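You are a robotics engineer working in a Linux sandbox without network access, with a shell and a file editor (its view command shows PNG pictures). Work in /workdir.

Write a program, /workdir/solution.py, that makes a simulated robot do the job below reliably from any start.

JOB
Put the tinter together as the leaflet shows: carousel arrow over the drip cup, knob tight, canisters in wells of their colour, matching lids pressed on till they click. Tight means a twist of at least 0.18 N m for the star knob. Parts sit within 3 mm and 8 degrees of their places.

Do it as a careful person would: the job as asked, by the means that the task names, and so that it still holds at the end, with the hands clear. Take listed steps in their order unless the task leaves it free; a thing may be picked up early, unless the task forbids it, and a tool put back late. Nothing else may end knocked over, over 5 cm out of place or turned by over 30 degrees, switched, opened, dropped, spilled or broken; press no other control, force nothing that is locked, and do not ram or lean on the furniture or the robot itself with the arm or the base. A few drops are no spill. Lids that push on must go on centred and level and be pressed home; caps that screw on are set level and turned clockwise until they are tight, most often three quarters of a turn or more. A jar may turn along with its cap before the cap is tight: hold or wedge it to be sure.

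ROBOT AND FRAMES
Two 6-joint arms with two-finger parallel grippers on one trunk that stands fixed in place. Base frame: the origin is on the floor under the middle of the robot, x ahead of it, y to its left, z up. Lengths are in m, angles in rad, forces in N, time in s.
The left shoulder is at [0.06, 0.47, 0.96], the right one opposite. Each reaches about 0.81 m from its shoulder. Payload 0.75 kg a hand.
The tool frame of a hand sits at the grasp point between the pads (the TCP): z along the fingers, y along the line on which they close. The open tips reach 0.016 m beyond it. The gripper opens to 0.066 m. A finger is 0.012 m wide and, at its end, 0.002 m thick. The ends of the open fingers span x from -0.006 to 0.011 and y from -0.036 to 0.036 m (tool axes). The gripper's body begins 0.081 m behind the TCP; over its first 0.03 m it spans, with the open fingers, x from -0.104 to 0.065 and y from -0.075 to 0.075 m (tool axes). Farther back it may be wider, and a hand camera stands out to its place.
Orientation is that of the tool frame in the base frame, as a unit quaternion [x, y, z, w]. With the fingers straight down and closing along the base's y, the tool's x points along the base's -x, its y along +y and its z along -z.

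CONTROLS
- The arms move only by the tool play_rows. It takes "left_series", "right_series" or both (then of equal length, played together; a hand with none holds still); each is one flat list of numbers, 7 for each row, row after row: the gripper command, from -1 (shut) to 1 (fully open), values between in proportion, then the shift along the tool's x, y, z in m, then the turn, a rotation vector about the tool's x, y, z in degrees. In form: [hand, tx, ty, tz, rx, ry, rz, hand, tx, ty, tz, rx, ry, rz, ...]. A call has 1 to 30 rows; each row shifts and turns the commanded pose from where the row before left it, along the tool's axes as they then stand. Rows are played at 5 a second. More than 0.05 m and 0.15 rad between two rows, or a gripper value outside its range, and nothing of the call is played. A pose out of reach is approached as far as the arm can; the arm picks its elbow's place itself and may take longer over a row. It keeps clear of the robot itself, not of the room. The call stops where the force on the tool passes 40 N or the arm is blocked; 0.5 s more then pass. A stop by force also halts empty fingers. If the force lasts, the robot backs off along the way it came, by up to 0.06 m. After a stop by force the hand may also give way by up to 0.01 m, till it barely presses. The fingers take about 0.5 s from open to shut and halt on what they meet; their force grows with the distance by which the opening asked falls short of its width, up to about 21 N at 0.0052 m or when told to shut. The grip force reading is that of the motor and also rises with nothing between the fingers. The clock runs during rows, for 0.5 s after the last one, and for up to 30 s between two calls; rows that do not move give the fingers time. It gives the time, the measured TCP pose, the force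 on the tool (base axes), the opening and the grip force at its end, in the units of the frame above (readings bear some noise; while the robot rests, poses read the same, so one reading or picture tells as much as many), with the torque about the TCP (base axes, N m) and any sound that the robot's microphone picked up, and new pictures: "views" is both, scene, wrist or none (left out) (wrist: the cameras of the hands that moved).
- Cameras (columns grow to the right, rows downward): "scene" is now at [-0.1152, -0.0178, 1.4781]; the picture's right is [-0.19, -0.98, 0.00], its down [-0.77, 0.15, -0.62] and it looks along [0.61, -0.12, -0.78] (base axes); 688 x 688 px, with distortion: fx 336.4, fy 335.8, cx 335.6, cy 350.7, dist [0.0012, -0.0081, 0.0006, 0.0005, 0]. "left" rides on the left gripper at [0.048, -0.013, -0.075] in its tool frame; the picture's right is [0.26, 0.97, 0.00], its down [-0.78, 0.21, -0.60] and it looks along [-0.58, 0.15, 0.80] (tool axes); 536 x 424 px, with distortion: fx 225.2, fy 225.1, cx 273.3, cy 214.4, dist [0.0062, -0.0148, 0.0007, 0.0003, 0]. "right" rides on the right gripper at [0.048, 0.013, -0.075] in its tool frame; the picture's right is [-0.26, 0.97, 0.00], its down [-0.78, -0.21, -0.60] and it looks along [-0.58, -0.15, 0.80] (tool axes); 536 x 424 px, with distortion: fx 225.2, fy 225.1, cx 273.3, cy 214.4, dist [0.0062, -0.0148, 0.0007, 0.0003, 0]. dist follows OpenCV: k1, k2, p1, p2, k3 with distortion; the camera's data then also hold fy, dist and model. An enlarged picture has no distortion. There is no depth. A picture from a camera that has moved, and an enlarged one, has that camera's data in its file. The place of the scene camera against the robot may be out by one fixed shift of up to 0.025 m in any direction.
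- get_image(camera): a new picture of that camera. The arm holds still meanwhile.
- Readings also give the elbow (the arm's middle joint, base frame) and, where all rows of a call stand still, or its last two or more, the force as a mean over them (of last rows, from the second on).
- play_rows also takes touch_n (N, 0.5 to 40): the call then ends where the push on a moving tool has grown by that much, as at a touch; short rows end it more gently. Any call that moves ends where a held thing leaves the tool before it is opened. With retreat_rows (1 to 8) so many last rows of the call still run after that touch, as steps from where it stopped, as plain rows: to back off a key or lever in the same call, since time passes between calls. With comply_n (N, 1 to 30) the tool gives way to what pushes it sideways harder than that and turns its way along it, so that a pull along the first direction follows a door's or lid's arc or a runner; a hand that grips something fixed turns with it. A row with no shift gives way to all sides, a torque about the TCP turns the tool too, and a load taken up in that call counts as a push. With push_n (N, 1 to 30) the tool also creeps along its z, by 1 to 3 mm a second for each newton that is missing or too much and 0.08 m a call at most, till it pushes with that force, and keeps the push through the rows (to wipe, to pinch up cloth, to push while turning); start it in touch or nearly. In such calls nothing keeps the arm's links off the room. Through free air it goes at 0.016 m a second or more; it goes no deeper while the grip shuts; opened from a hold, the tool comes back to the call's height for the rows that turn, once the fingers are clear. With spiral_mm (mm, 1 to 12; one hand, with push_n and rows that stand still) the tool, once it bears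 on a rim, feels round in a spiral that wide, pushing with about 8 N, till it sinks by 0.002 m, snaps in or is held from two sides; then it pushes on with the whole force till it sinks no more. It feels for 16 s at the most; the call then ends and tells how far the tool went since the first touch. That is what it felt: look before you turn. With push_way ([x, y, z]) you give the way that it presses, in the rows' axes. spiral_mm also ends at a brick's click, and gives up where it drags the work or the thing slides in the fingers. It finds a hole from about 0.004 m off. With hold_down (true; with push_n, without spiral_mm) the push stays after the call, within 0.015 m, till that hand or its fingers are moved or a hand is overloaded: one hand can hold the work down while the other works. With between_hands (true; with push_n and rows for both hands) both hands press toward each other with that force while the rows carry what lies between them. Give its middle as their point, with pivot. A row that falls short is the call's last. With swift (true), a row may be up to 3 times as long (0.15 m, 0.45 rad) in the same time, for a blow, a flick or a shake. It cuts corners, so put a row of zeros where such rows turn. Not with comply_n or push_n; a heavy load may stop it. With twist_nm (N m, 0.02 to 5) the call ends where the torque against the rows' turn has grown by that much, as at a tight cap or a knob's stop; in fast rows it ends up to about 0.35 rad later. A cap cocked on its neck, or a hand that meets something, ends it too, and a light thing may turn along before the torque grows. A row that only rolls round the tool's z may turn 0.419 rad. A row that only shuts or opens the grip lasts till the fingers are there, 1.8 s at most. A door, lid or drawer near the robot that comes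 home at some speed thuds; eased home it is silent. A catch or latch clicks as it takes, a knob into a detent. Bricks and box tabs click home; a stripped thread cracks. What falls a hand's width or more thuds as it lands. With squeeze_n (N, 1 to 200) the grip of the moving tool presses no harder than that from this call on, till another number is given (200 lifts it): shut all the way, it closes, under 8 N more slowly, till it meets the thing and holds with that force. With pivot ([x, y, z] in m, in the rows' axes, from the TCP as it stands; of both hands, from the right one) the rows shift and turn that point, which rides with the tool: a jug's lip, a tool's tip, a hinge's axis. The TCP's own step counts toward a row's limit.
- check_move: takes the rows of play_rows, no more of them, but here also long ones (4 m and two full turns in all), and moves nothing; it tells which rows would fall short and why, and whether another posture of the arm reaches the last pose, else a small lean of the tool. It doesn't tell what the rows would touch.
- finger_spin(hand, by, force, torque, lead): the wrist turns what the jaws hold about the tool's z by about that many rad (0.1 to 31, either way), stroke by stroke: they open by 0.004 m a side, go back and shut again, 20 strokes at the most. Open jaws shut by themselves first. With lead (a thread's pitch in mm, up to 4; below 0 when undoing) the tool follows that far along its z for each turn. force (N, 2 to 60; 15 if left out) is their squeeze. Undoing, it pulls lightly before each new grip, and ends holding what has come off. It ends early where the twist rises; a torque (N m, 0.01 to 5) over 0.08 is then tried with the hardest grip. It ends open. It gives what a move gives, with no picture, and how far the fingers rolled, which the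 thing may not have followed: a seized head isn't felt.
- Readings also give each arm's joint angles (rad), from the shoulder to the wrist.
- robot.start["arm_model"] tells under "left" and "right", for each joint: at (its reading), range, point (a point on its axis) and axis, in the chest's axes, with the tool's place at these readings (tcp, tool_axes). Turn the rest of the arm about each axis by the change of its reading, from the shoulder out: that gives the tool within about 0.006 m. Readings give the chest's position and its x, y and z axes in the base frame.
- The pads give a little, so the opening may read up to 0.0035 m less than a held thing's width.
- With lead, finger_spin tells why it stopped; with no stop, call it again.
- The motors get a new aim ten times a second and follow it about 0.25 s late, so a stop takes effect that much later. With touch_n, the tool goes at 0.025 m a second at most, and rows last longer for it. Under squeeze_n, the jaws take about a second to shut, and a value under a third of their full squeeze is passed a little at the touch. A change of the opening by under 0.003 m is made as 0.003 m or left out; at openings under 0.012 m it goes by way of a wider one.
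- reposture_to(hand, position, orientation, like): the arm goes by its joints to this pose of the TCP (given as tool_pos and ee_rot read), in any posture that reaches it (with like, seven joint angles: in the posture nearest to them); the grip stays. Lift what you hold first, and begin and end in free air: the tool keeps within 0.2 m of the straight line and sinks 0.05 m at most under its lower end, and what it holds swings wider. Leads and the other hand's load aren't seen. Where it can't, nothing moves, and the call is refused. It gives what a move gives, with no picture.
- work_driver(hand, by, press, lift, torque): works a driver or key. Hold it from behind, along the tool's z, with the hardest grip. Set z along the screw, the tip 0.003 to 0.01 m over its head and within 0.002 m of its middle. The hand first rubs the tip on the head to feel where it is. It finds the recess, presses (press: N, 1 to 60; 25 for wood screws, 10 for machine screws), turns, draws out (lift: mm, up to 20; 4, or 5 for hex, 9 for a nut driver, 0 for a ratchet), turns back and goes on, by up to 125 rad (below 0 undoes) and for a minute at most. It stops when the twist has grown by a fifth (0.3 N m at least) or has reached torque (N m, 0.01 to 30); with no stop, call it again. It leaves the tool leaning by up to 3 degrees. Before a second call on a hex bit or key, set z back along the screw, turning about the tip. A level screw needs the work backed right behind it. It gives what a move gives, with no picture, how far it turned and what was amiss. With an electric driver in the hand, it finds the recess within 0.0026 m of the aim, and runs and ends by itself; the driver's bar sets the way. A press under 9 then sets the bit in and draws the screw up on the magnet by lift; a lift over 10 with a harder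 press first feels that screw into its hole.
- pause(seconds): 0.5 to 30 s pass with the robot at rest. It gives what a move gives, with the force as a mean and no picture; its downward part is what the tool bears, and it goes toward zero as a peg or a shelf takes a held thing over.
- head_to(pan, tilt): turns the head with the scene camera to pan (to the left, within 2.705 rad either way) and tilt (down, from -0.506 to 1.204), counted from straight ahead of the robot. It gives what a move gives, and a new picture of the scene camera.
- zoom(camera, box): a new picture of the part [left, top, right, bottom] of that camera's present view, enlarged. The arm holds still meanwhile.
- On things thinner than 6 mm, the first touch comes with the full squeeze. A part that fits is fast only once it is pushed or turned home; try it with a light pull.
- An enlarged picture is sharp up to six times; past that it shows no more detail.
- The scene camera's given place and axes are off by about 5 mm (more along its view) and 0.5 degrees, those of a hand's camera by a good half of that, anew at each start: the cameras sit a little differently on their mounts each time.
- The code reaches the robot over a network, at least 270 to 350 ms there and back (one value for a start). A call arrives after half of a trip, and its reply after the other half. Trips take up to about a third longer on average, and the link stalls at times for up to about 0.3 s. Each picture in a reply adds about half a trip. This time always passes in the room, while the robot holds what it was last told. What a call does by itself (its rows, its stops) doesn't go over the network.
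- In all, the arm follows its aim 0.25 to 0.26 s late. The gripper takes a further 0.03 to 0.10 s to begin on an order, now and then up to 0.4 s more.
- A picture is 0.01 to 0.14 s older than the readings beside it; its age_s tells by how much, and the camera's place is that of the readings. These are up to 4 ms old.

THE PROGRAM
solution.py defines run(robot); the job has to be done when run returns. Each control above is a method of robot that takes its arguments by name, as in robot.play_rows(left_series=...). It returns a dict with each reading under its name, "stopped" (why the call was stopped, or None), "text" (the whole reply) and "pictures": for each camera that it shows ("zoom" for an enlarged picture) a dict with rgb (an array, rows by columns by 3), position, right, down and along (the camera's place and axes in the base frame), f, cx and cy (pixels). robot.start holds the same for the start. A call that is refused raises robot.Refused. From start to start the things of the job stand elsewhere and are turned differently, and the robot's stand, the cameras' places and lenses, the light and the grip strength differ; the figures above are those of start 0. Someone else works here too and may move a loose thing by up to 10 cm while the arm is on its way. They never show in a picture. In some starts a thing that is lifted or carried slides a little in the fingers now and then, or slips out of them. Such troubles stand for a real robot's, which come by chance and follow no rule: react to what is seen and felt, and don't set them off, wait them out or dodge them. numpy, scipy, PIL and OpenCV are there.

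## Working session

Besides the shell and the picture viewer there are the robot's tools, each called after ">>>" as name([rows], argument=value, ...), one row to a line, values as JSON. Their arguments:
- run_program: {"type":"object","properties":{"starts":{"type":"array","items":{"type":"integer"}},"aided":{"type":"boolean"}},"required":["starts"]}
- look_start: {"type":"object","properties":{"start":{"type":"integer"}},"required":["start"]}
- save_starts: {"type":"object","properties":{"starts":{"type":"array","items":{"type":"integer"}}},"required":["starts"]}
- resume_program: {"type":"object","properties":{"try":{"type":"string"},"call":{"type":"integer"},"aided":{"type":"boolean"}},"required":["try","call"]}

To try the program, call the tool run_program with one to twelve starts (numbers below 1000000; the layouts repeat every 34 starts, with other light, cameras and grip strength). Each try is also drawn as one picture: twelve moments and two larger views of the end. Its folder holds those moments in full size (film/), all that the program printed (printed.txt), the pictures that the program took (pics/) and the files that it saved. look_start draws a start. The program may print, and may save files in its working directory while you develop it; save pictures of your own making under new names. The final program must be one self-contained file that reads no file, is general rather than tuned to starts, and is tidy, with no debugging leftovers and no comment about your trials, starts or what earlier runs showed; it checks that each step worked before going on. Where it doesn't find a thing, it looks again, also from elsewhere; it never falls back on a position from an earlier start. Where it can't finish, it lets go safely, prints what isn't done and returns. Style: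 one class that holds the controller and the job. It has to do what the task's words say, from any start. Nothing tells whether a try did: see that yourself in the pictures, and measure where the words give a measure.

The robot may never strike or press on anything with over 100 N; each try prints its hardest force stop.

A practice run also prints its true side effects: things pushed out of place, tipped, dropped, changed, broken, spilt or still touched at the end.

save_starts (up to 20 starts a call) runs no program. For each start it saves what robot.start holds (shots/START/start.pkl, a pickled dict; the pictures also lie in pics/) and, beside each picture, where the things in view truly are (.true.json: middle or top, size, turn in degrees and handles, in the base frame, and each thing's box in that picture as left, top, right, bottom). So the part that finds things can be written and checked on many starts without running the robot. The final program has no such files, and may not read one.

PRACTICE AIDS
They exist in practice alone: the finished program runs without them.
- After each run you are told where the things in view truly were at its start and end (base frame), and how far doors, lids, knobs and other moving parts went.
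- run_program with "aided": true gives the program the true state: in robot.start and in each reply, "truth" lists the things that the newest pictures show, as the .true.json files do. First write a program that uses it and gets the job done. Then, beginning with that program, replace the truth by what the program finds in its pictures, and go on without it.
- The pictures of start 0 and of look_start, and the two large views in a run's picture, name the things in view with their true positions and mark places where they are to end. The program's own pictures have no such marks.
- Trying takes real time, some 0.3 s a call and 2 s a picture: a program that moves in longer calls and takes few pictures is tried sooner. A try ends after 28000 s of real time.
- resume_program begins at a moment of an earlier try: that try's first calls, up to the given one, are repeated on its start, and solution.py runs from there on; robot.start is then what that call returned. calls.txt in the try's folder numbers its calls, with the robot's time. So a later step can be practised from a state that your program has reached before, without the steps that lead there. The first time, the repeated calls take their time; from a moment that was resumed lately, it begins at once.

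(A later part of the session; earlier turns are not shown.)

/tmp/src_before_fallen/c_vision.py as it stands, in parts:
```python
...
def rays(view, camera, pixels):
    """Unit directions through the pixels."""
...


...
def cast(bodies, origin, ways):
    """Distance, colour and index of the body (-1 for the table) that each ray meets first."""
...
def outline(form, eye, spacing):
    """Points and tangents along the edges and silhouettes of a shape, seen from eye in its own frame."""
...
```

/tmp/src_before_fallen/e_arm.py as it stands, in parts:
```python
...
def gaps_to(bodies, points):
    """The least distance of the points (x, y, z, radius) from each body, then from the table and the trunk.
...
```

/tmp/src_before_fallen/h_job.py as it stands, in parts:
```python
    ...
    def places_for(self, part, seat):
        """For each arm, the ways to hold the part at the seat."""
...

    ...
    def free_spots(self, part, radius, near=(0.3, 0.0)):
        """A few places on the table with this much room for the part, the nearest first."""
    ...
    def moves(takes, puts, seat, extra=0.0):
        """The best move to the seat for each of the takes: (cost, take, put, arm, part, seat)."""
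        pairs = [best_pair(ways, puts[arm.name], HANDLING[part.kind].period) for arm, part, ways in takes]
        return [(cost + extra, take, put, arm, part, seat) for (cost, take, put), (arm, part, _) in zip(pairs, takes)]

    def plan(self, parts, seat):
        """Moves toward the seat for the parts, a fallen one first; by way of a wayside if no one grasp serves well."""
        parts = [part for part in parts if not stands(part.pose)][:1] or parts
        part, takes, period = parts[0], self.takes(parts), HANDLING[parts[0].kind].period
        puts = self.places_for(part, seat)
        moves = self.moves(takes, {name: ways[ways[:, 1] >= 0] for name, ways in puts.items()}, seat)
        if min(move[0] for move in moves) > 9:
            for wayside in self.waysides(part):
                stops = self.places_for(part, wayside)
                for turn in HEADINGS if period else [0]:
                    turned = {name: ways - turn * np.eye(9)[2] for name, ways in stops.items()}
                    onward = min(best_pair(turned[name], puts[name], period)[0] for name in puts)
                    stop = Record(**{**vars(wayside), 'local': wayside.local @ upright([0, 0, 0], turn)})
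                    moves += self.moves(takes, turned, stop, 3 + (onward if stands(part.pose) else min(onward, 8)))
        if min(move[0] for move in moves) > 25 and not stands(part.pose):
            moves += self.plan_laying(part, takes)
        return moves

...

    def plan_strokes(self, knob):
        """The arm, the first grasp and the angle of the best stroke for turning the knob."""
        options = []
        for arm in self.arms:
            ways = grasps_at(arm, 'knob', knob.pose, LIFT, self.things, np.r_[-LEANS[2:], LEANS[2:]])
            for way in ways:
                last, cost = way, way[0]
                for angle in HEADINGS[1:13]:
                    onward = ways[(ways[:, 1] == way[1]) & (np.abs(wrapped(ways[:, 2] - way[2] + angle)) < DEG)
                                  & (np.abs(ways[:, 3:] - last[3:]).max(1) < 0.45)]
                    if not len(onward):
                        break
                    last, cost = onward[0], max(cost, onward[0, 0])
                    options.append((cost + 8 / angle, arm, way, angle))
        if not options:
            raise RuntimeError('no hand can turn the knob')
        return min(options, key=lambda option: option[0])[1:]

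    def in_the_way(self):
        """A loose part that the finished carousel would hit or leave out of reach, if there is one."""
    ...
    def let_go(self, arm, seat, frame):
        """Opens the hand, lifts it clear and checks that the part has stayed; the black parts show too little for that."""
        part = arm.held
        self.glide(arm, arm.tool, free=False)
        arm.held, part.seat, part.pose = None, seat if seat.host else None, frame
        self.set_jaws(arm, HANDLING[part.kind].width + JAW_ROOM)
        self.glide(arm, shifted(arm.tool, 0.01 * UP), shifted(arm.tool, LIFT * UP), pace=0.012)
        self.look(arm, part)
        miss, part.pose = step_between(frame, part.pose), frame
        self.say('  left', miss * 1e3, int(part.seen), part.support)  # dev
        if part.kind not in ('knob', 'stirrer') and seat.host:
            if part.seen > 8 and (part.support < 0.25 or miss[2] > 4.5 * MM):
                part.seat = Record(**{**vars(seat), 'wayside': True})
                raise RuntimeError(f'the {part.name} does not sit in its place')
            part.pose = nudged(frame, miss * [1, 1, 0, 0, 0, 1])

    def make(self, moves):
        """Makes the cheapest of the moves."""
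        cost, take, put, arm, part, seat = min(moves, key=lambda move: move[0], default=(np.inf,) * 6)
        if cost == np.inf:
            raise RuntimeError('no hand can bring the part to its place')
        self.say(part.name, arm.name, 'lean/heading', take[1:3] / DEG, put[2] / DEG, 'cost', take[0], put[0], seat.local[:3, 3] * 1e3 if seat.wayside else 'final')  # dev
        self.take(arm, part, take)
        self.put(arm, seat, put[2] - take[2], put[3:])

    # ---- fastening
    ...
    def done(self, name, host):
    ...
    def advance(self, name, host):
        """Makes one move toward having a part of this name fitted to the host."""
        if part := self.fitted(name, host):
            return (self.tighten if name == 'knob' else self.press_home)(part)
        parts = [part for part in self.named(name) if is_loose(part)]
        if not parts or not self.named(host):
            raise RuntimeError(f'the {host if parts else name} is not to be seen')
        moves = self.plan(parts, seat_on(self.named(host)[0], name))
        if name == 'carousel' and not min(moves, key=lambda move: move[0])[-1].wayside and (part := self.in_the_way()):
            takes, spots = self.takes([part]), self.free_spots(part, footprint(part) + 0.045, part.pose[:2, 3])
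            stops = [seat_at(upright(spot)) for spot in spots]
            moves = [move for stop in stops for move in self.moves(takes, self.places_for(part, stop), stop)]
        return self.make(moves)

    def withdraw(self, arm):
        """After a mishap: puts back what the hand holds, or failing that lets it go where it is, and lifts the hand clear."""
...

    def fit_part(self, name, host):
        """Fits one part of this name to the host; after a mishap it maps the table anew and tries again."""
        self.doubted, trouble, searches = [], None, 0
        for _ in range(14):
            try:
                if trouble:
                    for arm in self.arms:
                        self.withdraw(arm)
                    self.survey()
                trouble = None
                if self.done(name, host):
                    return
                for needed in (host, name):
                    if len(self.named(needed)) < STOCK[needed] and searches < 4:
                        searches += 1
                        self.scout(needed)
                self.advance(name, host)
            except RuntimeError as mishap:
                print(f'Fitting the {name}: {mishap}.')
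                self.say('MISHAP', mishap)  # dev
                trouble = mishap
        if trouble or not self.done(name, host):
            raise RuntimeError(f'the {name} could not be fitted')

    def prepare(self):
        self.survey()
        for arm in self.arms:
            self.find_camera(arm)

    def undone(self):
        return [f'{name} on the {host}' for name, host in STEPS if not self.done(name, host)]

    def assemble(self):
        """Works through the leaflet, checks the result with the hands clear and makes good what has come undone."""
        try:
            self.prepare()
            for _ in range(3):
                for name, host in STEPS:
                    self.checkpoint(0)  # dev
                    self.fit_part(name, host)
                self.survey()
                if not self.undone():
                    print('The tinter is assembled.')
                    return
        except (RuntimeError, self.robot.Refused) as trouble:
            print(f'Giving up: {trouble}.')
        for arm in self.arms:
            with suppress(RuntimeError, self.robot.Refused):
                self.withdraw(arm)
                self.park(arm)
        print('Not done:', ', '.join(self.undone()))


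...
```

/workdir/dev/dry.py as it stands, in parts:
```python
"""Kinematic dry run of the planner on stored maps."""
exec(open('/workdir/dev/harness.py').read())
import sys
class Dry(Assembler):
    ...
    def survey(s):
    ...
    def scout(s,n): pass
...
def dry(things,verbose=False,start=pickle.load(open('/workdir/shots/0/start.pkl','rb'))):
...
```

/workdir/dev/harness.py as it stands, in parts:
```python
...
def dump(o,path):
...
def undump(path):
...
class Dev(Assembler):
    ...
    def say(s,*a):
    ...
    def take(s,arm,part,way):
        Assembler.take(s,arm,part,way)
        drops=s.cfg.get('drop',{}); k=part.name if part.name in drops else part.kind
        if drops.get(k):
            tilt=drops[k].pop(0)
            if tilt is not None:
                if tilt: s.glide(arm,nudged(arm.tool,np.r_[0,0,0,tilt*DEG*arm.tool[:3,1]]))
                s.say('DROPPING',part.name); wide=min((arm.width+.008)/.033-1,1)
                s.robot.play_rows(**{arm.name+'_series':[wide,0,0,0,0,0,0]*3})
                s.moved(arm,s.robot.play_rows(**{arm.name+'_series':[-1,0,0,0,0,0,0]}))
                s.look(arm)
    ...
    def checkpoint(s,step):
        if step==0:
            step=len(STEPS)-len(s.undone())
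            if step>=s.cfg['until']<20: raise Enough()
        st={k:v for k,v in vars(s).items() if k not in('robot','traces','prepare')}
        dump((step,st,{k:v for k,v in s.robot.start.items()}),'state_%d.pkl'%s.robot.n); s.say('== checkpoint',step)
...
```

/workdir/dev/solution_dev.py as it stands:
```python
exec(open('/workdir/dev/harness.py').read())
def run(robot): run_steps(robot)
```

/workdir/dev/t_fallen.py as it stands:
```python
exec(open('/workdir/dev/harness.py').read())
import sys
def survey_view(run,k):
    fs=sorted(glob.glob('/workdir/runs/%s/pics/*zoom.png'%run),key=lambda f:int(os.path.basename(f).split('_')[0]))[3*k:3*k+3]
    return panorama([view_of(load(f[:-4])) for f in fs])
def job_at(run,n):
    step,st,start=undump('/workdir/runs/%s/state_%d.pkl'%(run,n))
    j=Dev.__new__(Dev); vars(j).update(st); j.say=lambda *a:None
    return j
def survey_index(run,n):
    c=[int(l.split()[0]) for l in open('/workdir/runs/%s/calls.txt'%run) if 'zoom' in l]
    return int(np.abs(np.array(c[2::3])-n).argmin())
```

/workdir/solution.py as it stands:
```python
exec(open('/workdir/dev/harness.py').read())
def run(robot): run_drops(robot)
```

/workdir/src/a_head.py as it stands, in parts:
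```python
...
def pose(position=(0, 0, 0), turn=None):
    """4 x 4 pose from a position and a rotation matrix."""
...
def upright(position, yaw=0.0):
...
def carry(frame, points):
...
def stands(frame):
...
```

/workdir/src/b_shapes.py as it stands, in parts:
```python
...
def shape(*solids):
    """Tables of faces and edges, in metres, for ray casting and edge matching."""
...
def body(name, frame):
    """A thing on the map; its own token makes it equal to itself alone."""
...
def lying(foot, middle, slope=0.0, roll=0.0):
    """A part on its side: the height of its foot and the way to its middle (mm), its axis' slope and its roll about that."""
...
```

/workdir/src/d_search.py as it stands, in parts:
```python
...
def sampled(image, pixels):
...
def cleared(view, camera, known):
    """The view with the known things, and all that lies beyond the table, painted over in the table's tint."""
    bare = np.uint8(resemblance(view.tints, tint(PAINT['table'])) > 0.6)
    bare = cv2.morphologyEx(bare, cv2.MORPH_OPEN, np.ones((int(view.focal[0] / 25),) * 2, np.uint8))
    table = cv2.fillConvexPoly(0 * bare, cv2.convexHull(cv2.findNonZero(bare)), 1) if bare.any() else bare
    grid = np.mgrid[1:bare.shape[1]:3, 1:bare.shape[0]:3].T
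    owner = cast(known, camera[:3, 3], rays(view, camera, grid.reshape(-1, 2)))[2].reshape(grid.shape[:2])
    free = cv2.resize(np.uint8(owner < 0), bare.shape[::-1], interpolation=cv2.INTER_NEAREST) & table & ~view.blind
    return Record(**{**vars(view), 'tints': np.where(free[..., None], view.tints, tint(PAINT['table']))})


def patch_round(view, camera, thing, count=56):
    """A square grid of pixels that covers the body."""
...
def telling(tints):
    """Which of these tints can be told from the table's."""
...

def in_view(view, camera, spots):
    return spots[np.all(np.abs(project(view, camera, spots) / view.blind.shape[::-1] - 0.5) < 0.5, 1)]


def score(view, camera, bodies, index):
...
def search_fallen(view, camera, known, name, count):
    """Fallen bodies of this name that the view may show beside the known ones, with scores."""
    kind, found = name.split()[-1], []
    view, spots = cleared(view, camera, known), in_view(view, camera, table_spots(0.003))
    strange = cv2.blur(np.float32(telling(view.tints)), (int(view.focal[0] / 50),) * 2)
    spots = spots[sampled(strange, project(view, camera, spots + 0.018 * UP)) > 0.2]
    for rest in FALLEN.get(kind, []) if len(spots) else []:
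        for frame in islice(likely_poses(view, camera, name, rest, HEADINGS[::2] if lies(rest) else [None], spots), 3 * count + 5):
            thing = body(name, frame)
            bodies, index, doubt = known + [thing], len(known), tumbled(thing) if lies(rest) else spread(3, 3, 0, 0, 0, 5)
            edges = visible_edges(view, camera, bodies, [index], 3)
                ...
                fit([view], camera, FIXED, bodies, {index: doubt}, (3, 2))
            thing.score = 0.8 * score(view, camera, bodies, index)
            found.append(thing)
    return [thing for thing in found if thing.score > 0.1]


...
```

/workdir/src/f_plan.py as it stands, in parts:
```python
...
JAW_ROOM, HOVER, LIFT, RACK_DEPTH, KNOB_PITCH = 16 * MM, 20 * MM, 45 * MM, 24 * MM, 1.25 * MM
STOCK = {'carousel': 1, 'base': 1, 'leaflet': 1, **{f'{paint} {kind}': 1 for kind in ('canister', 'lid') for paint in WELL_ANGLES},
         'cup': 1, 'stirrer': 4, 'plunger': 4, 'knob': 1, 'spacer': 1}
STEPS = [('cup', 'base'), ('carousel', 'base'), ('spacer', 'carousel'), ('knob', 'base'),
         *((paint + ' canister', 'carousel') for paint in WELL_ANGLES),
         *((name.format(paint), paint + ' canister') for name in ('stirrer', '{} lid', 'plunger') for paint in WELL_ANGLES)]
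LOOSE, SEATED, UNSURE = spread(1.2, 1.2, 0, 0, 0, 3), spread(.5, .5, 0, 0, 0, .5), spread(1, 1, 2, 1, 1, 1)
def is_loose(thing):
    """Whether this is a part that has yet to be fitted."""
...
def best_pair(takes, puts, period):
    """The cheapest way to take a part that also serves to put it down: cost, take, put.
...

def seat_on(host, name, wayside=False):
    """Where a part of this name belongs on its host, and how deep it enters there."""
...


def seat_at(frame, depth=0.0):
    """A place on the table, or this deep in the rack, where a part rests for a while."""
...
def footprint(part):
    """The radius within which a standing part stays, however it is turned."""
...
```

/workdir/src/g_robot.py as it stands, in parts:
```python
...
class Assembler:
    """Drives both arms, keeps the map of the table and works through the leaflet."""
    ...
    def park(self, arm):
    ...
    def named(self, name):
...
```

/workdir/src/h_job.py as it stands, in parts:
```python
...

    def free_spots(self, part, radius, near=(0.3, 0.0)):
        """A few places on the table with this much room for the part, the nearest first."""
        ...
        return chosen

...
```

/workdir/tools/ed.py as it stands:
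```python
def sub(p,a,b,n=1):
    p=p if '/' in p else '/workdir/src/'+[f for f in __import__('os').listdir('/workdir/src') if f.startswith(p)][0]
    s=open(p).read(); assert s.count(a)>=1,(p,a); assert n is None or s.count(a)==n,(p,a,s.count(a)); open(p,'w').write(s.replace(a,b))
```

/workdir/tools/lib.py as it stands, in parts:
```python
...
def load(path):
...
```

View /tmp/m.jpg

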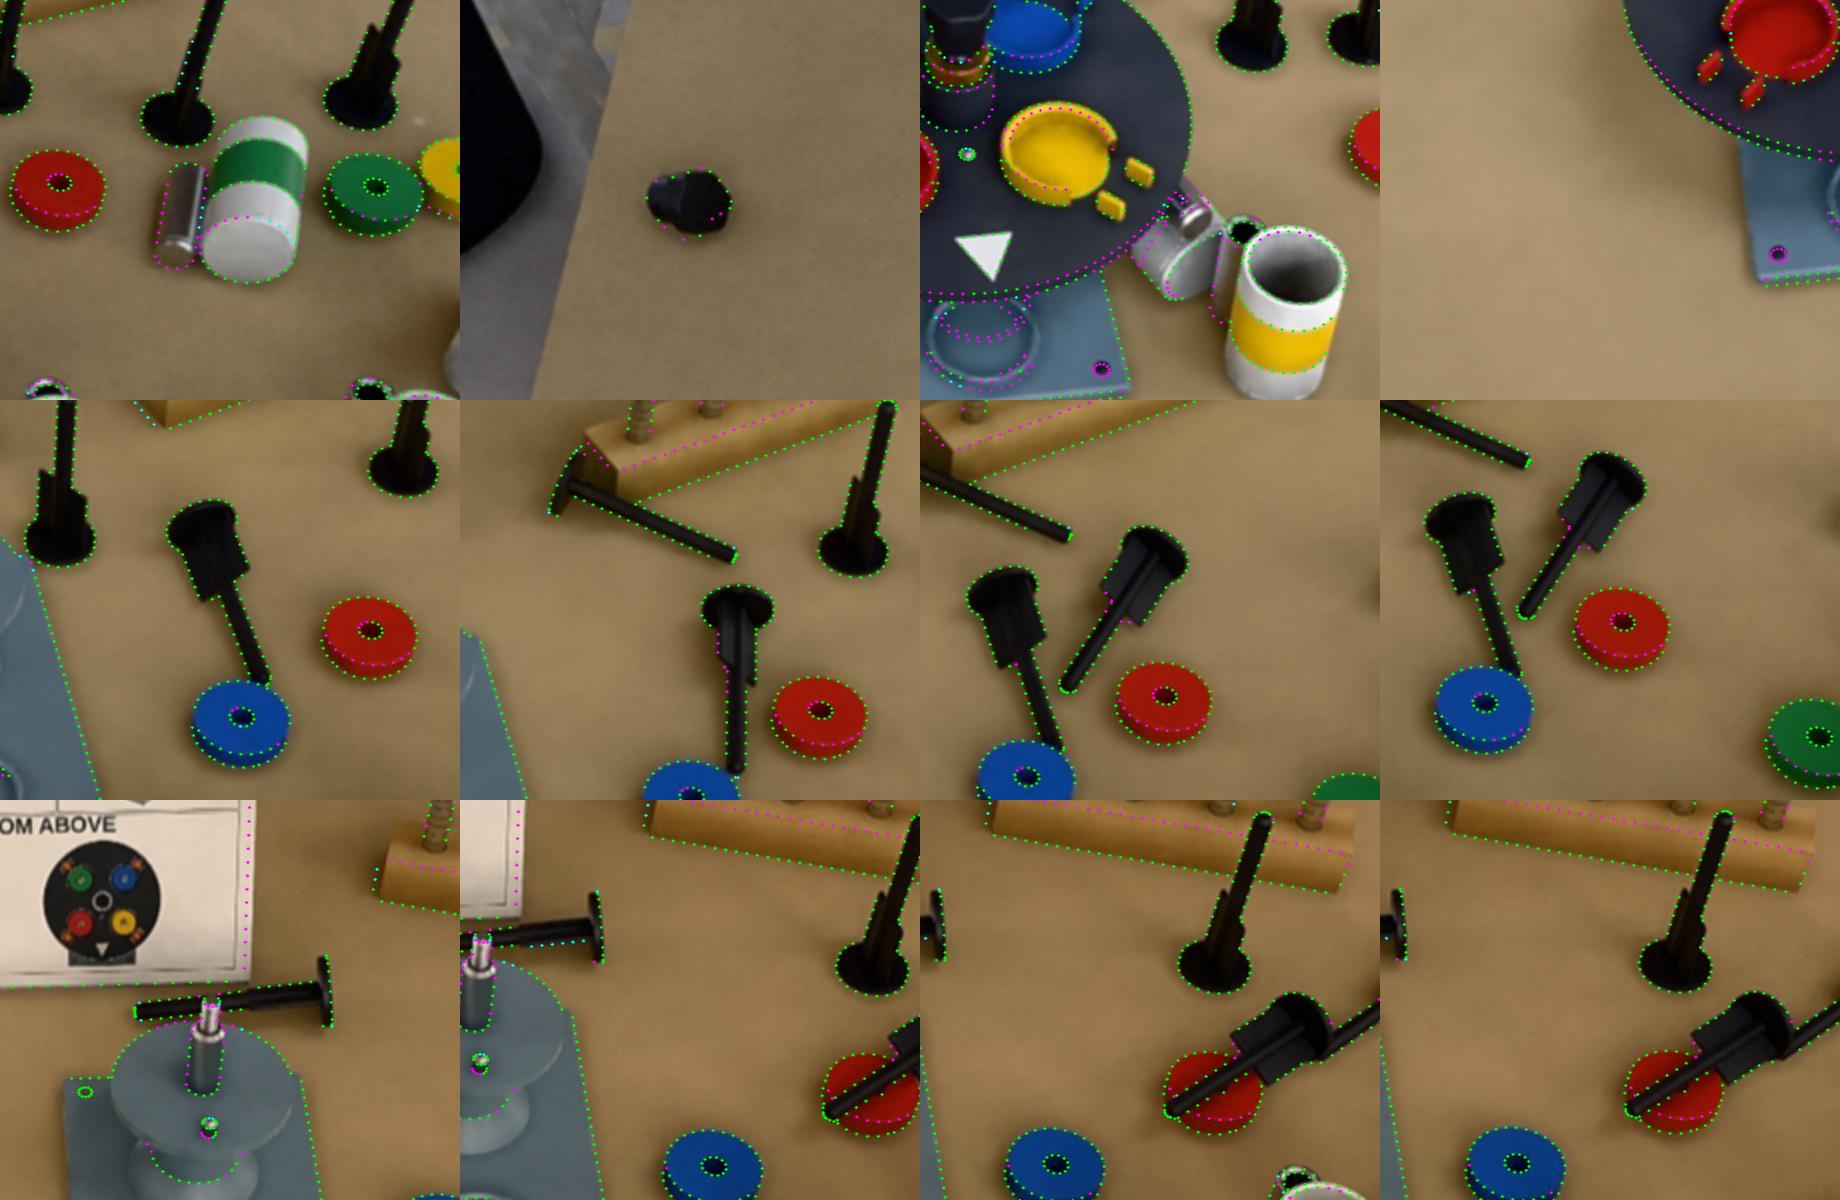

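```bash
cd /workdir && python - <<'EOF'
exec(open('/workdir/tools/ed.py').read())
sub('d_',"""def in_view(""","""def cover(view, camera, thing):
    \"\"\"The share that a body covers of what isn't table in the picture round it.\"\"\"
    pixels = patch_round(view, camera, thing)
    strange = telling(sampled(view.tints, pixels))
    return np.sum(cast([thing], camera[:3, 3], rays(view, camera, pixels))[2][strange] == 0) / max(strange.sum(), 1)


def in_view(""")
sub('d_',"thing.score = 0.8 * score(view, camera, bodies, index)","thing.score = score(view, camera, bodies, index) * cover(view, camera, thing) ** 2")
sub('d_',"return [thing for thing in found if thing.score > 0.1]","return [thing for thing in found if thing.score > 0.06]")
EOF
python /tmp/t3.py | sed 's/np.float64//g'
```

```text
      seek green canister ((0.25), [0.5, -0.417, 0.763], (0.0))
      seek green lid ((0.53), [0.54, -0.502, 0.74], (1.0))
      seek red lid ((0.57), [0.566, -0.338, 0.74], (1.0))
031_start118 776 2.806584358215332
      seek knob ((0.14), [0.663, 0.432, 0.752], (0.1)) ((0.13), [0.664, 0.409, 0.752], (0.2)) ((0.11), [0.652, 0.432, 0.752], (0.1)) ((0.08), [0.645, 0.427, 0.752], (0.2))
031_start118 303 1.657283067703247
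      seek green canister ((0.1), [0.519, -0.203, 0.763], (-0.0)) ((0.08), [0.356, 0.211, 0.814], (-1.0)) ((0.08), [0.357, 0.209, 0.814], (-1.0)) ((0.07), [0.448, -0.23, 0.763], (0.0))
031_start117 356 1.968554973602295
      seek green canister ((0.1), [0.519, -0.203, 0.763], (-0.0)) ((0.08), [0.356, 0.211, 0.814], (-1.0)) ((0.08), [0.357, 0.209, 0.814], (-1.0)) ((0.07), [0.448, -0.23, 0.763], (0.0))
      seek cup ((0.63), [0.386, 0.224, 0.772], (-1.0)) ((0.63), [0.386, 0.224, 0.772], (-1.0)) ((0.63), [0.386, 0.224, 0.772], (-1.0)) ((0.63), [0.386, 0.224, 0.772], (-1.0))
031_start117 356 3.35037899017334
      seek stirrer ((0.27), [0.595, -0.281, 0.76], (-0.1)) ((0.27), [0.595, -0.281, 0.76], (-0.1)) ((0.2), [0.593, -0.281, 0.759], (0.0)) ((0.2), [0.592, -0.281, 0.759], (0.0))
032_start0 115 2.166245698928833
      seek stirrer ((0.13), [0.584, -0.327, 0.76], (-0.2)) ((0.12), [0.583, -0.327, 0.76], (-0.1)) ((0.08), [0.582, -0.326, 0.759], (-0.0))
032_start0 133 2.3954052925109863
      seek stirrer ((0.18), [0.565, -0.511, 0.76], (-0.2)) ((0.16), [0.562, -0.514, 0.759], (0.0)) ((0.09), [0.59, -0.288, 0.76], (-0.2)) ((0.08), [0.589, -0.288, 0.76], (-0.2))
032_start0 173 4.095330715179443
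      seek green canister ((0.28), [0.302, -0.323, 0.763], (0.0)) ((0.13), [0.28, -0.252, 0.763], (0.0))
      seek stirrer ((0.18), [0.564, -0.511, 0.76], (-0.2)) ((0.16), [0.562, -0.514, 0.759], (0.0)) ((0.08), [0.589, -0.288, 0.76], (-0.2))
032_start0 193 5.704654216766357
      seek stirrer ((0.14), [0.672, -0.203, 0.76], (-0.2)) ((0.09), [0.673, -0.201, 0.759], (0.0)) ((0.07), [0.658, -0.089, 0.759], (0.1)) ((0.07), [0.659, -0.096, 0.759], (0.0))
032_start2 111 2.2813658714294434
      seek stirrer ((0.14), [0.589, -0.383, 0.759], (0.1)) ((0.14), [0.672, -0.203, 0.76], (-0.2)) ((0.09), [0.673, -0.2, 0.759], (0.0)) ((0.09), [0.592, -0.386, 0.76], (-0.1))
032_start2 129 2.6116178035736084
      seek stirrer ((0.13), [0.672, -0.203, 0.76], (-0.2)) ((0.1), [0.672, -0.2, 0.759], (0.0)) ((0.09), [0.588, -0.383, 0.76], (0.1)) ((0.09), [0.589, -0.389, 0.759], (-0.2))
032_start2 147 3.2153573036193848
      seek green canister
      seek stirrer ((0.13), [0.672, -0.203, 0.76], (-0.2)) ((0.1), [0.588, -0.383, 0.76], (0.1)) ((0.1), [0.672, -0.2, 0.76], (0.0)) ((0.08), [0.59, -0.385, 0.76], (-0.1))
032_start2 178 5.2056145668029785
```

```bash
cd /workdir && python - <<'EOF'
exec(open('/workdir/tools/ed.py').read())
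sub('d_',"""            thing.score = score(view, camera, bodies, index) * cover(view, camera, thing) ** 2
            found.append(thing)
    return [thing for thing in found if thing.score > 0.06]
""","""            if (plain := score(view, camera, bodies, index)) > 0.14:
                thing.score = plain * cover(view, camera, thing)
                found.append(thing)
    return found
""")
sub('d_',"free = cv2.resize(np.uint8(owner < 0), bare","free = cv2.resize(cv2.erode(np.uint8(owner < 0), None), bare")

# job logic
sub('f_',"""STEPS = [('cup', 'base'), ('carousel', 'base'), ('spacer', 'carousel'), ('knob', 'base'),
         *((paint + ' canister', 'carousel') for paint in WELL_ANGLES),
         *((name.format(paint), paint + ' canister') for name in ('stirrer', '{} lid', 'plunger') for paint in WELL_ANGLES)]""",
"""STEPS = [[('cup', 'base')], [('carousel', 'base')], [('spacer', 'carousel')], [('knob', 'base')],
         [(paint + ' canister', 'carousel') for paint in WELL_ANGLES],
         *([(name.format(paint), paint + ' canister') for paint in WELL_ANGLES] for name in ('stirrer', '{} lid', 'plunger'))]""")
sub('h_','''        """Moves toward the seat for the parts, a fallen one first; by way of a wayside if no one grasp serves well."""
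        parts = [part for part in parts if not stands(part.pose)][:1] or parts
''','''        """Moves toward the seat for one of these like parts; by way of a wayside if no one grasp serves well."""
''')
sub('h_',"""        puts = self.places_for(part, seat)
        moves = self.moves(takes, {name""","""        if not any(len(ways) for _, _, ways in takes):
            return []
        puts = self.places_for(part, seat)
        moves = self.moves(takes, {name""")
sub('h_','''        """The best move to the seat for each of the takes: (cost, take, put, arm, part, seat)."""
        pairs = [best_pair(ways, puts[arm.name], HANDLING[part.kind].period) for arm, part, ways in takes]
        return [(cost + extra, take, put, arm, part, seat) for (cost, take, put), (arm, part, _) in zip(pairs, takes)]
''','''        """The best move to the seat for each of the takes that has one."""
        pairs = [best_pair(ways, puts[arm.name], HANDLING[part.kind].period) for arm, part, ways in takes]
        return [Record(cost=cost + extra, take=take, put=put, arm=arm, part=part, seat=seat)
                for (cost, take, put), (arm, part, _) in zip(pairs, takes) if cost + extra < np.inf]
''')
sub('h_',"if min(move[0] for move in moves) > 9:","if cheapest(moves).cost > 9:")
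sub('h_',"if min(move[0] for move in moves) > 25 and","if cheapest(moves).cost > 25 and")
sub('f_',"""def seat_on(""","""def cheapest(moves):
    return min(moves, key=lambda move: move.cost, default=Record(cost=np.inf))


def seat_on(""")
sub('h_',"""    def plan_strokes(""","""    def plan_aside(self, part, near):
        \"\"\"Moves that stand a part out of the way, as near to this place as there is room.\"\"\"
        takes, stops = self.takes([part]), [seat_at(upright(spot)) for spot in self.free_spots(part, footprint(part) + 0.045, near)]
        return [move for stop in stops for move in self.moves(takes, self.places_for(part, stop), stop)]

    def plan_room(self, hemmed):
        \"\"\"Moves that take away the nearest loose neighbour of a part that no hand can get at.\"\"\"
        middle = carry(hemmed.pose, hemmed.shape.middle)
        gaps = [(np.linalg.norm(part.pose[:2, 3] - middle[:2]), part) for part in self.things
                if is_loose(part) and stands(part.pose) and part.kind != 'plunger' and part is not hemmed]
        for gap, part in sorted(gaps, key=lambda pair: pair[0]):
            if gap < 0.15 and (moves := self.plan_aside(part, middle[:2] * [0, -1])):
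                return moves
        return []

    def plan_strokes(""")
sub('h_',"""        cost, take, put, arm, part, seat = min(moves, key=lambda move: move[0], default=(np.inf,) * 6)
        if cost == np.inf:
            raise RuntimeError('no hand can bring the part to its place')
        self.say(part.name, arm.name, 'lean/heading', take[1:3] / DEG, put[2] / DEG, 'cost', take[0], put[0], seat.local[:3, 3] * 1e3 if seat.wayside else 'final')  # dev
        self.take(arm, part, take)
        self.put(arm, seat, put[2] - take[2], put[3:])
""","""        if not moves:
            raise RuntimeError('no hand can bring the part to its place')
        move = cheapest(moves)
        self.say(move.part.name, move.arm.name, 'lean/heading', move.take[1:3] / DEG, move.put[2] / DEG, 'cost', move.take[0], move.put[0], move.seat.local[:3, 2:].T * [[1], [1e3]] if move.seat.wayside else 'final')  # dev
        self.take(move.arm, move.part, move.take)
        self.put(move.arm, move.seat, move.put[2] - move.take[2], move.put[3:])
""")
sub('h_',"""        moves = self.plan(parts, seat_on(self.named(host)[0], name))
        if name == 'carousel' and not min(moves, key=lambda move: move[0])[-1].wayside and (part := self.in_the_way()):
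            takes, spots = self.takes([part]), self.free_spots(part, footprint(part) + 0.045, part.pose[:2, 3])
            stops = [seat_at(upright(spot)) for spot in spots]
            moves = [move for stop in stops for move in self.moves(takes, self.places_for(part, stop), stop)]
        return self.make(moves)
""","""        seat = seat_on(self.named(host)[0], name)
        moves = self.plan([part for part in parts if stands(part.pose)] or parts[:1], seat)
        for part in parts:
            moves = moves or self.plan([part], seat)
        if name == 'carousel' and moves and not cheapest(moves).seat.wayside and (part := self.in_the_way()):
            moves = self.plan_aside(part, part.pose[:2, 3])
        return self.make(moves or self.plan_room(parts[0]))
""")
s=open('src/h_job.py').read()
a=s.index("    def fit_part("); b=s.index("    def prepare(")
s=s[:a]+'''    def work_through(self, step):
        """Fits the parts of one step of the leaflet. After a mishap it maps the table anew and goes on with the next."""
        self.doubted, trouble, mishaps, searches = [], False, 0, 0
        for _ in range(14 + 6 * len(step)):
            try:
                if trouble:
                    for arm in self.arms:
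                        self.withdraw(arm)
                    self.survey()
                trouble, left = False, self.undone([step])
                self.checkpoint(0)  # dev
                if not left:
                    return
                name, host = left[mishaps % len(left)]
                for needed in (host, name):
                    if len(self.named(needed)) < STOCK[needed] and searches < 3:
                        self.scout(needed)
                        searches += len(self.named(needed)) < STOCK[needed]
                self.advance(name, host)
            except RuntimeError as mishap:
                print(f'Trouble: {mishap}.')
                self.say('MISHAP', mishap)  # dev
                trouble, mishaps = True, mishaps + 1
        raise RuntimeError(f'the {step[0][0].split()[-1]} step could not be finished')

'''+s[b:]
open('src/h_job.py','w').write(s)
sub('h_',"""    def undone(self):
        return [f'{name} on the {host}' for name, host in STEPS if not self.done(name, host)]
""","""    def undone(self, steps=STEPS):
        return [(name, host) for step in steps for name, host in step if not self.done(name, host)]
""")
sub('h_',"""                for name, host in STEPS:
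                    self.checkpoint(0)  # dev
                    self.fit_part(name, host)
""","""                for step in STEPS:
                    self.work_through(step)
""")
sub('h_',"print('Not done:', ', '.join(self.undone()))","print('Not done:', ', '.join(f'{name} on the {host}' for name, host in self.undone()))")
sub('h_',"""        arm.held, part.seat, part.pose = None, seat if seat.host else None, frame
""","""        arm.held, part.seat, part.pose = None, seat if seat.host else None, frame
        part.shape = body(part.name, frame).shape
""")
sub('dev/harness.py',"step=len(STEPS)-len(s.undone())","step=20-len(s.undone())")
EOF
python /tmp/t3.py | sed 's/np.float64//g' | cut -c1-170; sed -n 40,80p dev/dry.py
```

```text
      seek green canister ((0.34), [0.499, -0.417, 0.763], (0.0))
      seek green lid ((0.53), [0.54, -0.502, 0.74], (1.0))
      seek red lid ((0.57), [0.566, -0.338, 0.74], (1.0))
031_start118 776 2.632251501083374
      seek knob ((0.17), [0.662, 0.432, 0.752], (0.2)) ((0.13), [0.648, 0.405, 0.752], (0.2))
031_start118 303 1.6814777851104736
      seek green canister ((0.23), [0.449, -0.233, 0.763], (0.0))
031_start117 356 1.7621595859527588
      seek green canister ((0.23), [0.449, -0.233, 0.763], (0.0))
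      seek cup ((0.66), [0.386, 0.224, 0.772], (-1.0)) ((0.66), [0.386, 0.224, 0.772], (-1.0)) ((0.66), [0.386, 0.224, 0.772], (-1.0)) ((0.65), [0.386, 0.224, 0.772], (-1
031_start117 356 2.924722909927368
      seek stirrer ((0.42), [0.595, -0.281, 0.76], (-0.1)) ((0.33), [0.593, -0.281, 0.76], (-0.0)) ((0.1), [0.563, -0.278, 0.76], (-0.1)) ((0.08), [0.562, -0.277, 0.76], 
032_start0 115 1.6405816078186035
      seek stirrer ((0.27), [0.584, -0.327, 0.76], (-0.2)) ((0.23), [0.583, -0.327, 0.76], (-0.1)) ((0.22), [0.583, -0.327, 0.76], (-0.1)) ((0.21), [0.583, -0.326, 0.759]
032_start0 133 1.932936668395996
      seek stirrer ((0.32), [0.565, -0.512, 0.76], (-0.2)) ((0.28), [0.562, -0.514, 0.759], (0.0)) ((0.21), [0.589, -0.288, 0.76], (-0.1)) ((0.17), [0.587, -0.288, 0.759]
032_start0 173 2.5810720920562744
      seek green canister ((0.39), [0.302, -0.323, 0.763], (0.0)) ((0.18), [0.279, -0.252, 0.763], (0.0))
      seek stirrer ((0.31), [0.564, -0.511, 0.76], (-0.2)) ((0.28), [0.562, -0.514, 0.759], (0.0)) ((0.21), [0.589, -0.288, 0.76], (-0.2)) ((0.18), [0.587, -0.288, 0.759]
032_start0 193 4.569798469543457
      seek stirrer ((0.3), [0.672, -0.203, 0.76], (-0.2)) ((0.2), [0.673, -0.201, 0.759], (0.0)) ((0.19), [0.672, -0.2, 0.76], (0.0)) ((0.15), [0.659, -0.097, 0.759], (0.
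032_start2 111 2.0391886234283447
      seek stirrer ((0.28), [0.672, -0.203, 0.76], (-0.2)) ((0.25), [0.673, -0.201, 0.759], (-0.0)) ((0.2), [0.592, -0.387, 0.76], (-0.2)) ((0.19), [0.589, -0.383, 0.759]
032_start2 129 2.400320053100586
      seek stirrer ((0.27), [0.672, -0.203, 0.76], (-0.2)) ((0.19), [0.672, -0.2, 0.759], (0.0)) ((0.18), [0.589, -0.384, 0.759], (0.1)) ((0.16), [0.639, -0.482, 0.76], (
032_start2 147 2.5335328578948975
      seek green canister
      seek stirrer ((0.28), [0.672, -0.203, 0.76], (-0.2)) ((0.19), [0.673, -0.2, 0.759], (0.0)) ((0.18), [0.589, -0.384, 0.759], (0.1)) ((0.17), [0.64, -0.482, 0.76], (-
032_start2 178 4.6167919635772705
    if not j.named('rack'):
        P=np.array([b.pose[:2,3] for b in j.named('plunger')]); d=np.linalg.svd(P-P.mean(0))[2][0]
        j.things.append(body('rack',upright([*P.mean(0),TABLE_Z],np.arctan2(d[1],d[0])+np.pi/2)))
    t=time.time(); j.assemble()
    print('   moves',len(j.mv),'swings',j.swings,'tight travels',sum(x[0]<.03 for x in j.trav),'high',sum(max(x[1:])>.15 for x in j.trav),'%.0fs'%(time.time()-t),[(n,round(float(c),1),w) for n,c,w in j.mv if c>4 or w!='final' or 'stroke' in n])
    return j
if __name__=='__main__':
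    M=pickle.load(open('/workdir/dev/maps.pkl','rb'))
    for f in glob.glob('/workdir/runs/0[2-9]*/state_*.pkl'):
        if int(f.split('_')[-1][:-4])<12 and int(f.split('/')[-2][:3])>=23:
            step,st,_=undump(f); M[f.split('/')[-2]]=[(b.name,b.pose) for b in st['things']]
    L={int(k.split('start')[-1])%34:k for k in sorted(M)}
    for l in sorted(L):
        if len(sys.argv)<2 or str(l) in sys.argv[1:]:
            print(l,L[l]); dry([body(*b) for b in M[L[l]]],'-v' in sys.argv)
```

```bash
cd /workdir && cat > dev/dry_fall.py <<'EOF'
import sys
_n=__name__; __name__='x'; exec(open('/workdir/dev/dry.py').read()); __name__=_n
import copy
M=pickle.load(open('/workdir/dev/maps.pkl','rb'))
for f in glob.glob('/workdir/runs/0[2-9]*/state_*.pkl'):
    if int(f.split('_')[-1][:-4])<12 and int(f.split('/')[-2][:3])>=23:
        step,st,_=undump(f); M[f.split('/')[-2]]=[(b.name,b.pose) for b in st['things']]
L={int(k.split('start')[-1])%34:k for k in sorted(M)}
start=pickle.load(open('/workdir/shots/0/start.pkl','rb'))
def fresh(l):
    R=type('R',(),dict(start=start,Refused=KeyError)); j=Dry(R); j.trav=[]; j.mv=[]; j.swings=0
    j.things=[body(*b) for b in M[L[l]]]
    if not j.named('rack'):
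        P=np.array([b.pose[:2,3] for b in j.named('plunger')]); d=np.linalg.svd(P-P.mean(0))[2][0]
        j.things.append(body('rack',upright([*P.mean(0),TABLE_Z],np.arctan2(d[1],d[0])+np.pi/2)))
    j.prepare(); return j
def clone(j):
    R=j.robot; j.robot=None; dump(vars(j),'/tmp/c%d.pkl'%os.getpid()); j.robot=R
    k=Dry.__new__(Dry); vars(k).update(undump('/tmp/c%d.pkl'%os.getpid())); k.robot=R; k.mv=[]; return k
def topple(j,part,rng):
    others=[t for t in j.things if t is not part]
    for _ in range(200):
        yaw=rng.uniform(0,2*np.pi); d=rng.uniform(.0,.09) if part.kind=='stirrer' else rng.uniform(0,.05)
        mid=part.pose[:3,3]+d*np.array([np.cos(yaw),np.sin(yaw),0])+np.r_[rng.normal(0,.012,2),0]; mid[2]=TABLE_Z
        rest=lying(19.8,54,-8.2,rng.uniform(0,180)) if part.kind=='stirrer' else lying(23,37,roll=rng.choice([68.5,-68.5]))
        b=body(part.name,upright(mid,yaw)@rest); pts=carry(b.pose,outline(b.shape,UP,.006)[0])
        g=gaps_to([t for t in others if t.kind!='carousel'],np.c_[pts,np.zeros(len(pts))])
        if g[:-2].min()>0 and g[-1]>0: break
    j.things=others+[b]; return b,yaw
kind=sys.argv[1]; n=int(sys.argv[2]); k=4 if kind=='canister' else 5
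for l in ([int(a) for a in sys.argv[3:] if a.isdigit()] or sorted(L)):
    j=fresh(l)
    for s in STEPS[:k]: j.work_through(s)
    for seed in range(n):
        rng=np.random.default_rng(100*l+seed); c=clone(j); c.verbose='-v' in sys.argv
        m=rng.integers(4)
        while len(c.undone([STEPS[k]]))>4-m: c.advance(*c.undone([STEPS[k]])[0])
        name,host=c.undone([STEPS[k]])[0]
        part=cheapest(c.plan([p for p in c.named(name) if is_loose(p)],seat_on(c.named(host)[0],name))).part
        for a in c.arms: c.park(a)
        b,yaw=topple(c,part,rng); c.mv=[]; t=time.time(); mid=carry(b.pose,b.shape.middle); rel=mid[:2]-c.named('base')[0].pose[:2,3]
        say=c.say; mis=[]; c.say=lambda *a: mis.append(a[1]) if a[0]=='MISHAP' else say(*a)
        import io,contextlib
        with contextlib.redirect_stdout(sys.stdout if c.verbose else io.StringIO()):
            try: c.work_through(STEPS[k]); ok='ok  '
            except RuntimeError as e: ok='FAIL'
        print(l,seed,ok,mid[:2].round(2),'r%.2f'%np.linalg.norm(rel),'yaw %.0f'%(yaw/DEG),'%.0fs'%(time.time()-t),len(mis),{str(x) for x in mis} or '',[(n.split()[-1][:4],round(float(x),1),w[0]) for n,x,w in c.mv if x>3.5 or w!='final'],flush=True)
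EOF
export OMP_NUM_THREADS=1 OPENBLAS_NUM_THREADS=1; (timeout 560 python dev/dry_fall.py stirrer 3 > /tmp/st.txt 2>&1 &) ; timeout 560 python dev/dry_fall.py canister 3 > /tmp/ca.txt 2>&1; cat /tmp/st.txt | cut -c1-220; cat /tmp/ca.txt | cut -c1-220
```

```text
0 0 ok   [ 0.64 -0.35] r0.24 yaw 97 29s 0  [('stir', 4.6, 'w'), ('stir', 3.1, 'w')]
0 1 ok   [ 0.64 -0.41] r0.30 yaw 342 30s 0  [('stir', 4.0, 'w'), ('stir', 2.8, 'w')]
0 2 FAIL [ 0.58 -0.26] r0.14 yaw 107 92s 37 {'no hand can bring the part to its place'} [('lid', 2.4, 'w')]
1 0 ok   [ 0.65 -0.28] r0.20 yaw 215 2s 0  [('stir', 4.5, 'f')]
1 1 ok   [ 0.68 -0.43] r0.35 yaw 313 31s 0  [('stir', 6.6, 'w'), ('stir', 3.1, 'w')]
1 2 FAIL [ 0.57 -0.46] r0.36 yaw 211 226s 36 {'no hand can bring the part to its place'} []
2 0 ok   [ 0.65 -0.5 ] r0.39 yaw 239 8s 0  [('stir', 3.5, 'f')]
0 0 ok   [ 0.34 -0.24] r0.23 yaw 97 166s 0  [('lid', 1.9, 'w'), ('stir', 1.1, 'w')]
0 1 ok   [ 0.3  -0.42] r0.38 yaw 342 13s 0  [('cani', 3.0, 'w')]
0 2 ok   [ 0.28 -0.18] r0.27 yaw 107 96s 0  [('stir', 1.0, 'w'), ('cani', 10.6, 'w')]
```

```bash
cd /workdir && python - <<'EOF'
exec(open('/workdir/tools/ed.py').read())
sub('h_',"moves := self.plan_aside(part, middle[:2] * [0, -1])","moves := self.plan_aside(part)")
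sub('h_',"def plan_aside(self, part, near):","def plan_aside(self, part, near=WAYSIDE):")
sub('h_',"def free_spots(self, part, radius, near=(0.3, 0.0)):","def free_spots(self, part, radius, near=WAYSIDE):")
sub('f_',"STOCK = {","WAYSIDE = (0.3, 0.0)\nSTOCK = {")
sub('dev/harness.py',"""        Assembler.take(s,arm,part,way)
        drops""","""        stood=stands(part.pose); Assembler.take(s,arm,part,way)
        if not stood or len(s.undone())>s.cfg.get('dropfrom',20): return
        drops""")
EOF
cp dev/solution_dev.py solution.py
echo '{"until":12,"loose":true,"dropfrom":16,"drop":{"green canister":[20],"blue canister":[-20],"stirrer":[0,0,null,0]}}' > dev/cfg.json
```

```text
(no output)
```

>>> run_program(starts=[119,120])

```text
start 119: the program ran to its end; ended at 1477 s after 448 calls; force stops 0; side effects: none; picture: runs/033_start119/film.png
truly, at the start (base frame, m): drip cup middle [0.368, 0.393, 0.756], turned -100.0 degrees; tinter carousel middle [0.457, 0.196, 0.757], turned -80.0 degrees; brass spacer middle [0.52, 0.399, 0.744], turned -85.0 degrees; red tint canister middle [0.438, -0.305, 0.777], turned -15.0 degrees; tint stirrer middle [0.62, -0.152, 0.794], turned -3.0 degrees; pump plunger middle [0.69, -0.229, 0.799], turned -66.0 degrees; yellow tint canister middle [0.341, -0.054, 0.777], turned 28.0 degrees; tint stirrer middle [0.596, -0.243, 0.794], turned 0.0 degrees; pump plunger middle [0.71, -0.274, 0.799], turned -66.0 degrees; blue tint canister middle [0.296, -0.378, 0.777], turned -27.0 degrees; tint stirrer middle [0.612, -0.319, 0.794], turned -3.0 degrees; pump plunger middle [0.73, -0.32, 0.799], turned -66.0 degrees; green tint canister middle [0.38, -0.166, 0.777], turned -7.0 degrees; tint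 stirrer middle [0.596, -0.381, 0.794], turned 4.0 degrees; pump plunger middle [0.75, -0.366, 0.799], turned -66.0 degrees; star knob middle [0.572, 0.42, 0.754], turned -105.0 degrees
truly, at the end (base frame, m): drip cup middle [0.451, -0.01, 0.764], turned -170.0 degrees; tinter carousel middle [0.54, -0.011, 0.827], turned -91.0 degrees; brass spacer middle [0.54, -0.01, 0.848], turned -159.0 degrees; red tint canister middle [0.489, 0.042, 0.853], turned 133.0 degrees; tint stirrer middle [0.62, -0.152, 0.794], turned -3.0 degrees; pump plunger middle [0.69, -0.229, 0.799], turned -66.0 degrees; yellow tint canister middle [0.49, -0.061, 0.853], turned -136.0 degrees; tint stirrer middle [0.596, -0.243, 0.794], turned 0.0 degrees; pump plunger middle [0.71, -0.274, 0.799], turned -66.0 degrees; blue tint canister middle [0.591, -0.063, 0.853], turned -46.0 degrees; tint stirrer middle [0.612, -0.319, 0.794], turned -3.0 degrees; pump plunger middle [0.73, -0.32, 0.799], turned -66.0 degrees; green tint canister middle [0.279, -0.102, 0.759], turned 80.0 degrees; tint stirrer middle [0.596, -0.381, 0.794], turned 4.0 degrees; pump plunger middle [0.75, -0.366, 0.799], turned -66.0 degrees; star knob middle [0.54, -0.01, 0.874], turned -101.0 degrees
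Trouble: the green canister slipped out of the fingers.
Trouble: the blue canister slipped out of the fingers.
Trouble: no hand can bring the part to its place.
Trouble: no hand can bring the part to its place.
Trouble: no hand can bring the part to its place.
Trouble: no hand can bring the part to its place.
Trouble: no hand can bring the part to its place.
Trouble: no hand can bring the part to its place.
Trouble: no hand can bring the part to its place.
Trouble: no hand can bring the part to its place.
Trouble: no hand can bring the part to its place.
Trouble: no hand can bring the part to its place.
Trouble: no hand can bring the part to its place.
Trouble: no hand can bring the part to its place.
Trouble: no hand can bring the part to its place.
Trouble: no hand can bring the part to its place.
Trouble: no hand can bring the part to its place.
Trouble: no hand can bring the part to its place.
Trouble: no hand can bring the part to its place.
Trouble: no hand can bring the part to its place.
Trouble: no hand can bring the part to its place.
Trouble: no hand can bring the part to its place.
Trouble: no hand can bring the part to its place.
Trouble: no hand can bring the part to its place.
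Trouble: no hand can bring the part to its place.
Trouble: no hand can bring the part to its place.
Trouble: no hand can bring the part to its place.
Trouble: no hand can bring the part to its place.
Trouble: no hand can bring the part to its place.
Trouble: no hand can bring the part to its place.
Trouble: no hand can bring the part to its place.
Trouble: no hand can bring the part to its place.
Trouble: no hand can bring the part to its place.
Giving up: the canister step could not be finished.
Not done: green canister on the carousel, stirrer on the green canister, stirrer on the red canister, stirrer on the blue canister, stirrer on the yellow canister, green lid on the green canister, red lid on the red canister, blue lid on the blue canister, yellow lid on the yellow canister, plunger on the green canister, plunger on the red canister, plunger on the blue canister, plunger on the yellow canister

start 120: the program ran to its end; ended at 588 s after 448 calls; force stops 0; side effects: none; picture: runs/033_start120/film.png
truly, at the start (base frame, m): drip cup middle [0.397, 0.446, 0.756], turned -63.0 degrees; tinter carousel middle [0.511, 0.216, 0.757], turned -82.0 degrees; brass spacer middle [0.492, 0.456, 0.744], turned -73.0 degrees; red tint canister middle [0.322, -0.214, 0.777], turned 13.0 degrees; tint stirrer middle [0.644, -0.171, 0.794], turned 9.0 degrees; pump plunger middle [0.728, -0.204, 0.799], turned -90.0 degrees; yellow tint canister middle [0.346, -0.07, 0.777], turned 14.0 degrees; tint stirrer middle [0.614, -0.253, 0.794], turned -11.0 degrees; pump plunger middle [0.727, -0.254, 0.799], turned -90.0 degrees; blue tint canister middle [0.31, -0.34, 0.777], turned -9.0 degrees; tint stirrer middle [0.659, -0.316, 0.794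], turned 2.0 degrees; pump plunger middle [0.727, -0.304, 0.799], turned -90.0 degrees; green tint canister middle [0.44, -0.156, 0.777], turned -17.0 degrees; tint stirrer middle [0.649, -0.392, 0.794], turned 10.0 degrees; pump plunger middle [0.727, -0.354, 0.799], turned -90.0 degrees; star knob middle [0.653, 0.41, 0.754], turned -113.0 degrees
truly, at the end (base frame, m): drip cup middle [0.45, -0.01, 0.764], turned -134.0 degrees; tinter carousel middle [0.54, -0.01, 0.827], turned -89.0 degrees; brass spacer middle [0.54, -0.01, 0.848], turned -69.0 degrees; red tint canister middle [0.488, 0.04, 0.853], turned 135.0 degrees; tint stirrer middle [0.56, -0.231, 0.752], turned -63.0 degrees; pump plunger middle [0.728, -0.204, 0.799], turned -90.0 degrees; yellow tint canister middle [0.49, -0.062, 0.853], turned -134.0 degrees; tint stirrer middle [0.615, -0.256, 0.794], turned -1.0 degrees; pump plunger middle [0.727, -0.254, 0.799], turned -90.0 degrees; blue tint canister middle [0.592, -0.061, 0.853], turned -45.0 degrees; tint stirrer middle [0.659, -0.316, 0.794], turned 2.0 degrees; pump plunger middle [0.727, -0.304, 0.799], turned -90.0 degrees; green tint canister middle [0.566, -0.123, 0.759], turned -89.0 degrees; tint stirrer middle [0.649, -0.392, 0.794], turned 10.0 degrees; pump plunger middle [0.727, -0.354, 0.799], turned -90.0 degrees; star knob middle [0.54, -0.01, 0.874], turned -129.0 degrees
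Trouble: the green canister slipped out of the fingers.
Trouble: the blue canister slipped out of the fingers.
Trouble: the stirrer slipped out of the fingers.
Trouble: the stirrer slipped out of the fingers.
Trouble: no hand can bring the part to its place.
Trouble: no hand can bring the part to its place.
Trouble: no hand can bring the part to its place.
Trouble: no hand can bring the part to its place.
Trouble: no hand can bring the part to its place.
Trouble: no hand can bring the part to its place.
Trouble: no hand can bring the part to its place.
Trouble: no hand can bring the part to its place.
Trouble: no hand can bring the part to its place.
Trouble: no hand can bring the part to its place.
Trouble: no hand can bring the part to its place.
Trouble: no hand can bring the part to its place.
Trouble: no hand can bring the part to its place.
Trouble: no hand can bring the part to its place.
Trouble: no hand can bring the part to its place.
Trouble: no hand can bring the part to its place.
Trouble: no hand can bring the part to its place.
Trouble: no hand can bring the part to its place.
Trouble: no hand can bring the part to its place.
Trouble: no hand can bring the part to its place.
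Trouble: no hand can bring the part to its place.
Trouble: no hand can bring the part to its place.
Trouble: no hand can bring the part to its place.
Trouble: no hand can bring the part to its place.
Trouble: no hand can bring the part to its place.
Trouble: no hand can bring the part to its place.
Trouble: no hand can bring the part to its place.
Trouble: no hand can bring the part to its place.
Trouble: no hand can bring the part to its place.
Trouble: no hand can bring the part to its place.
Giving up: the canister step could not be finished.
Not done: green canister on the carousel, stirrer on the green canister, stirrer on the red canister, stirrer on the blue canister, stirrer on the yellow canister, green lid on the green canister, red lid on the red canister, blue lid on the blue canister, yellow lid on the yellow canister, plunger on the green canister, plunger on the red canister, plunger on the blue canister, plunger on the yellow canister
```

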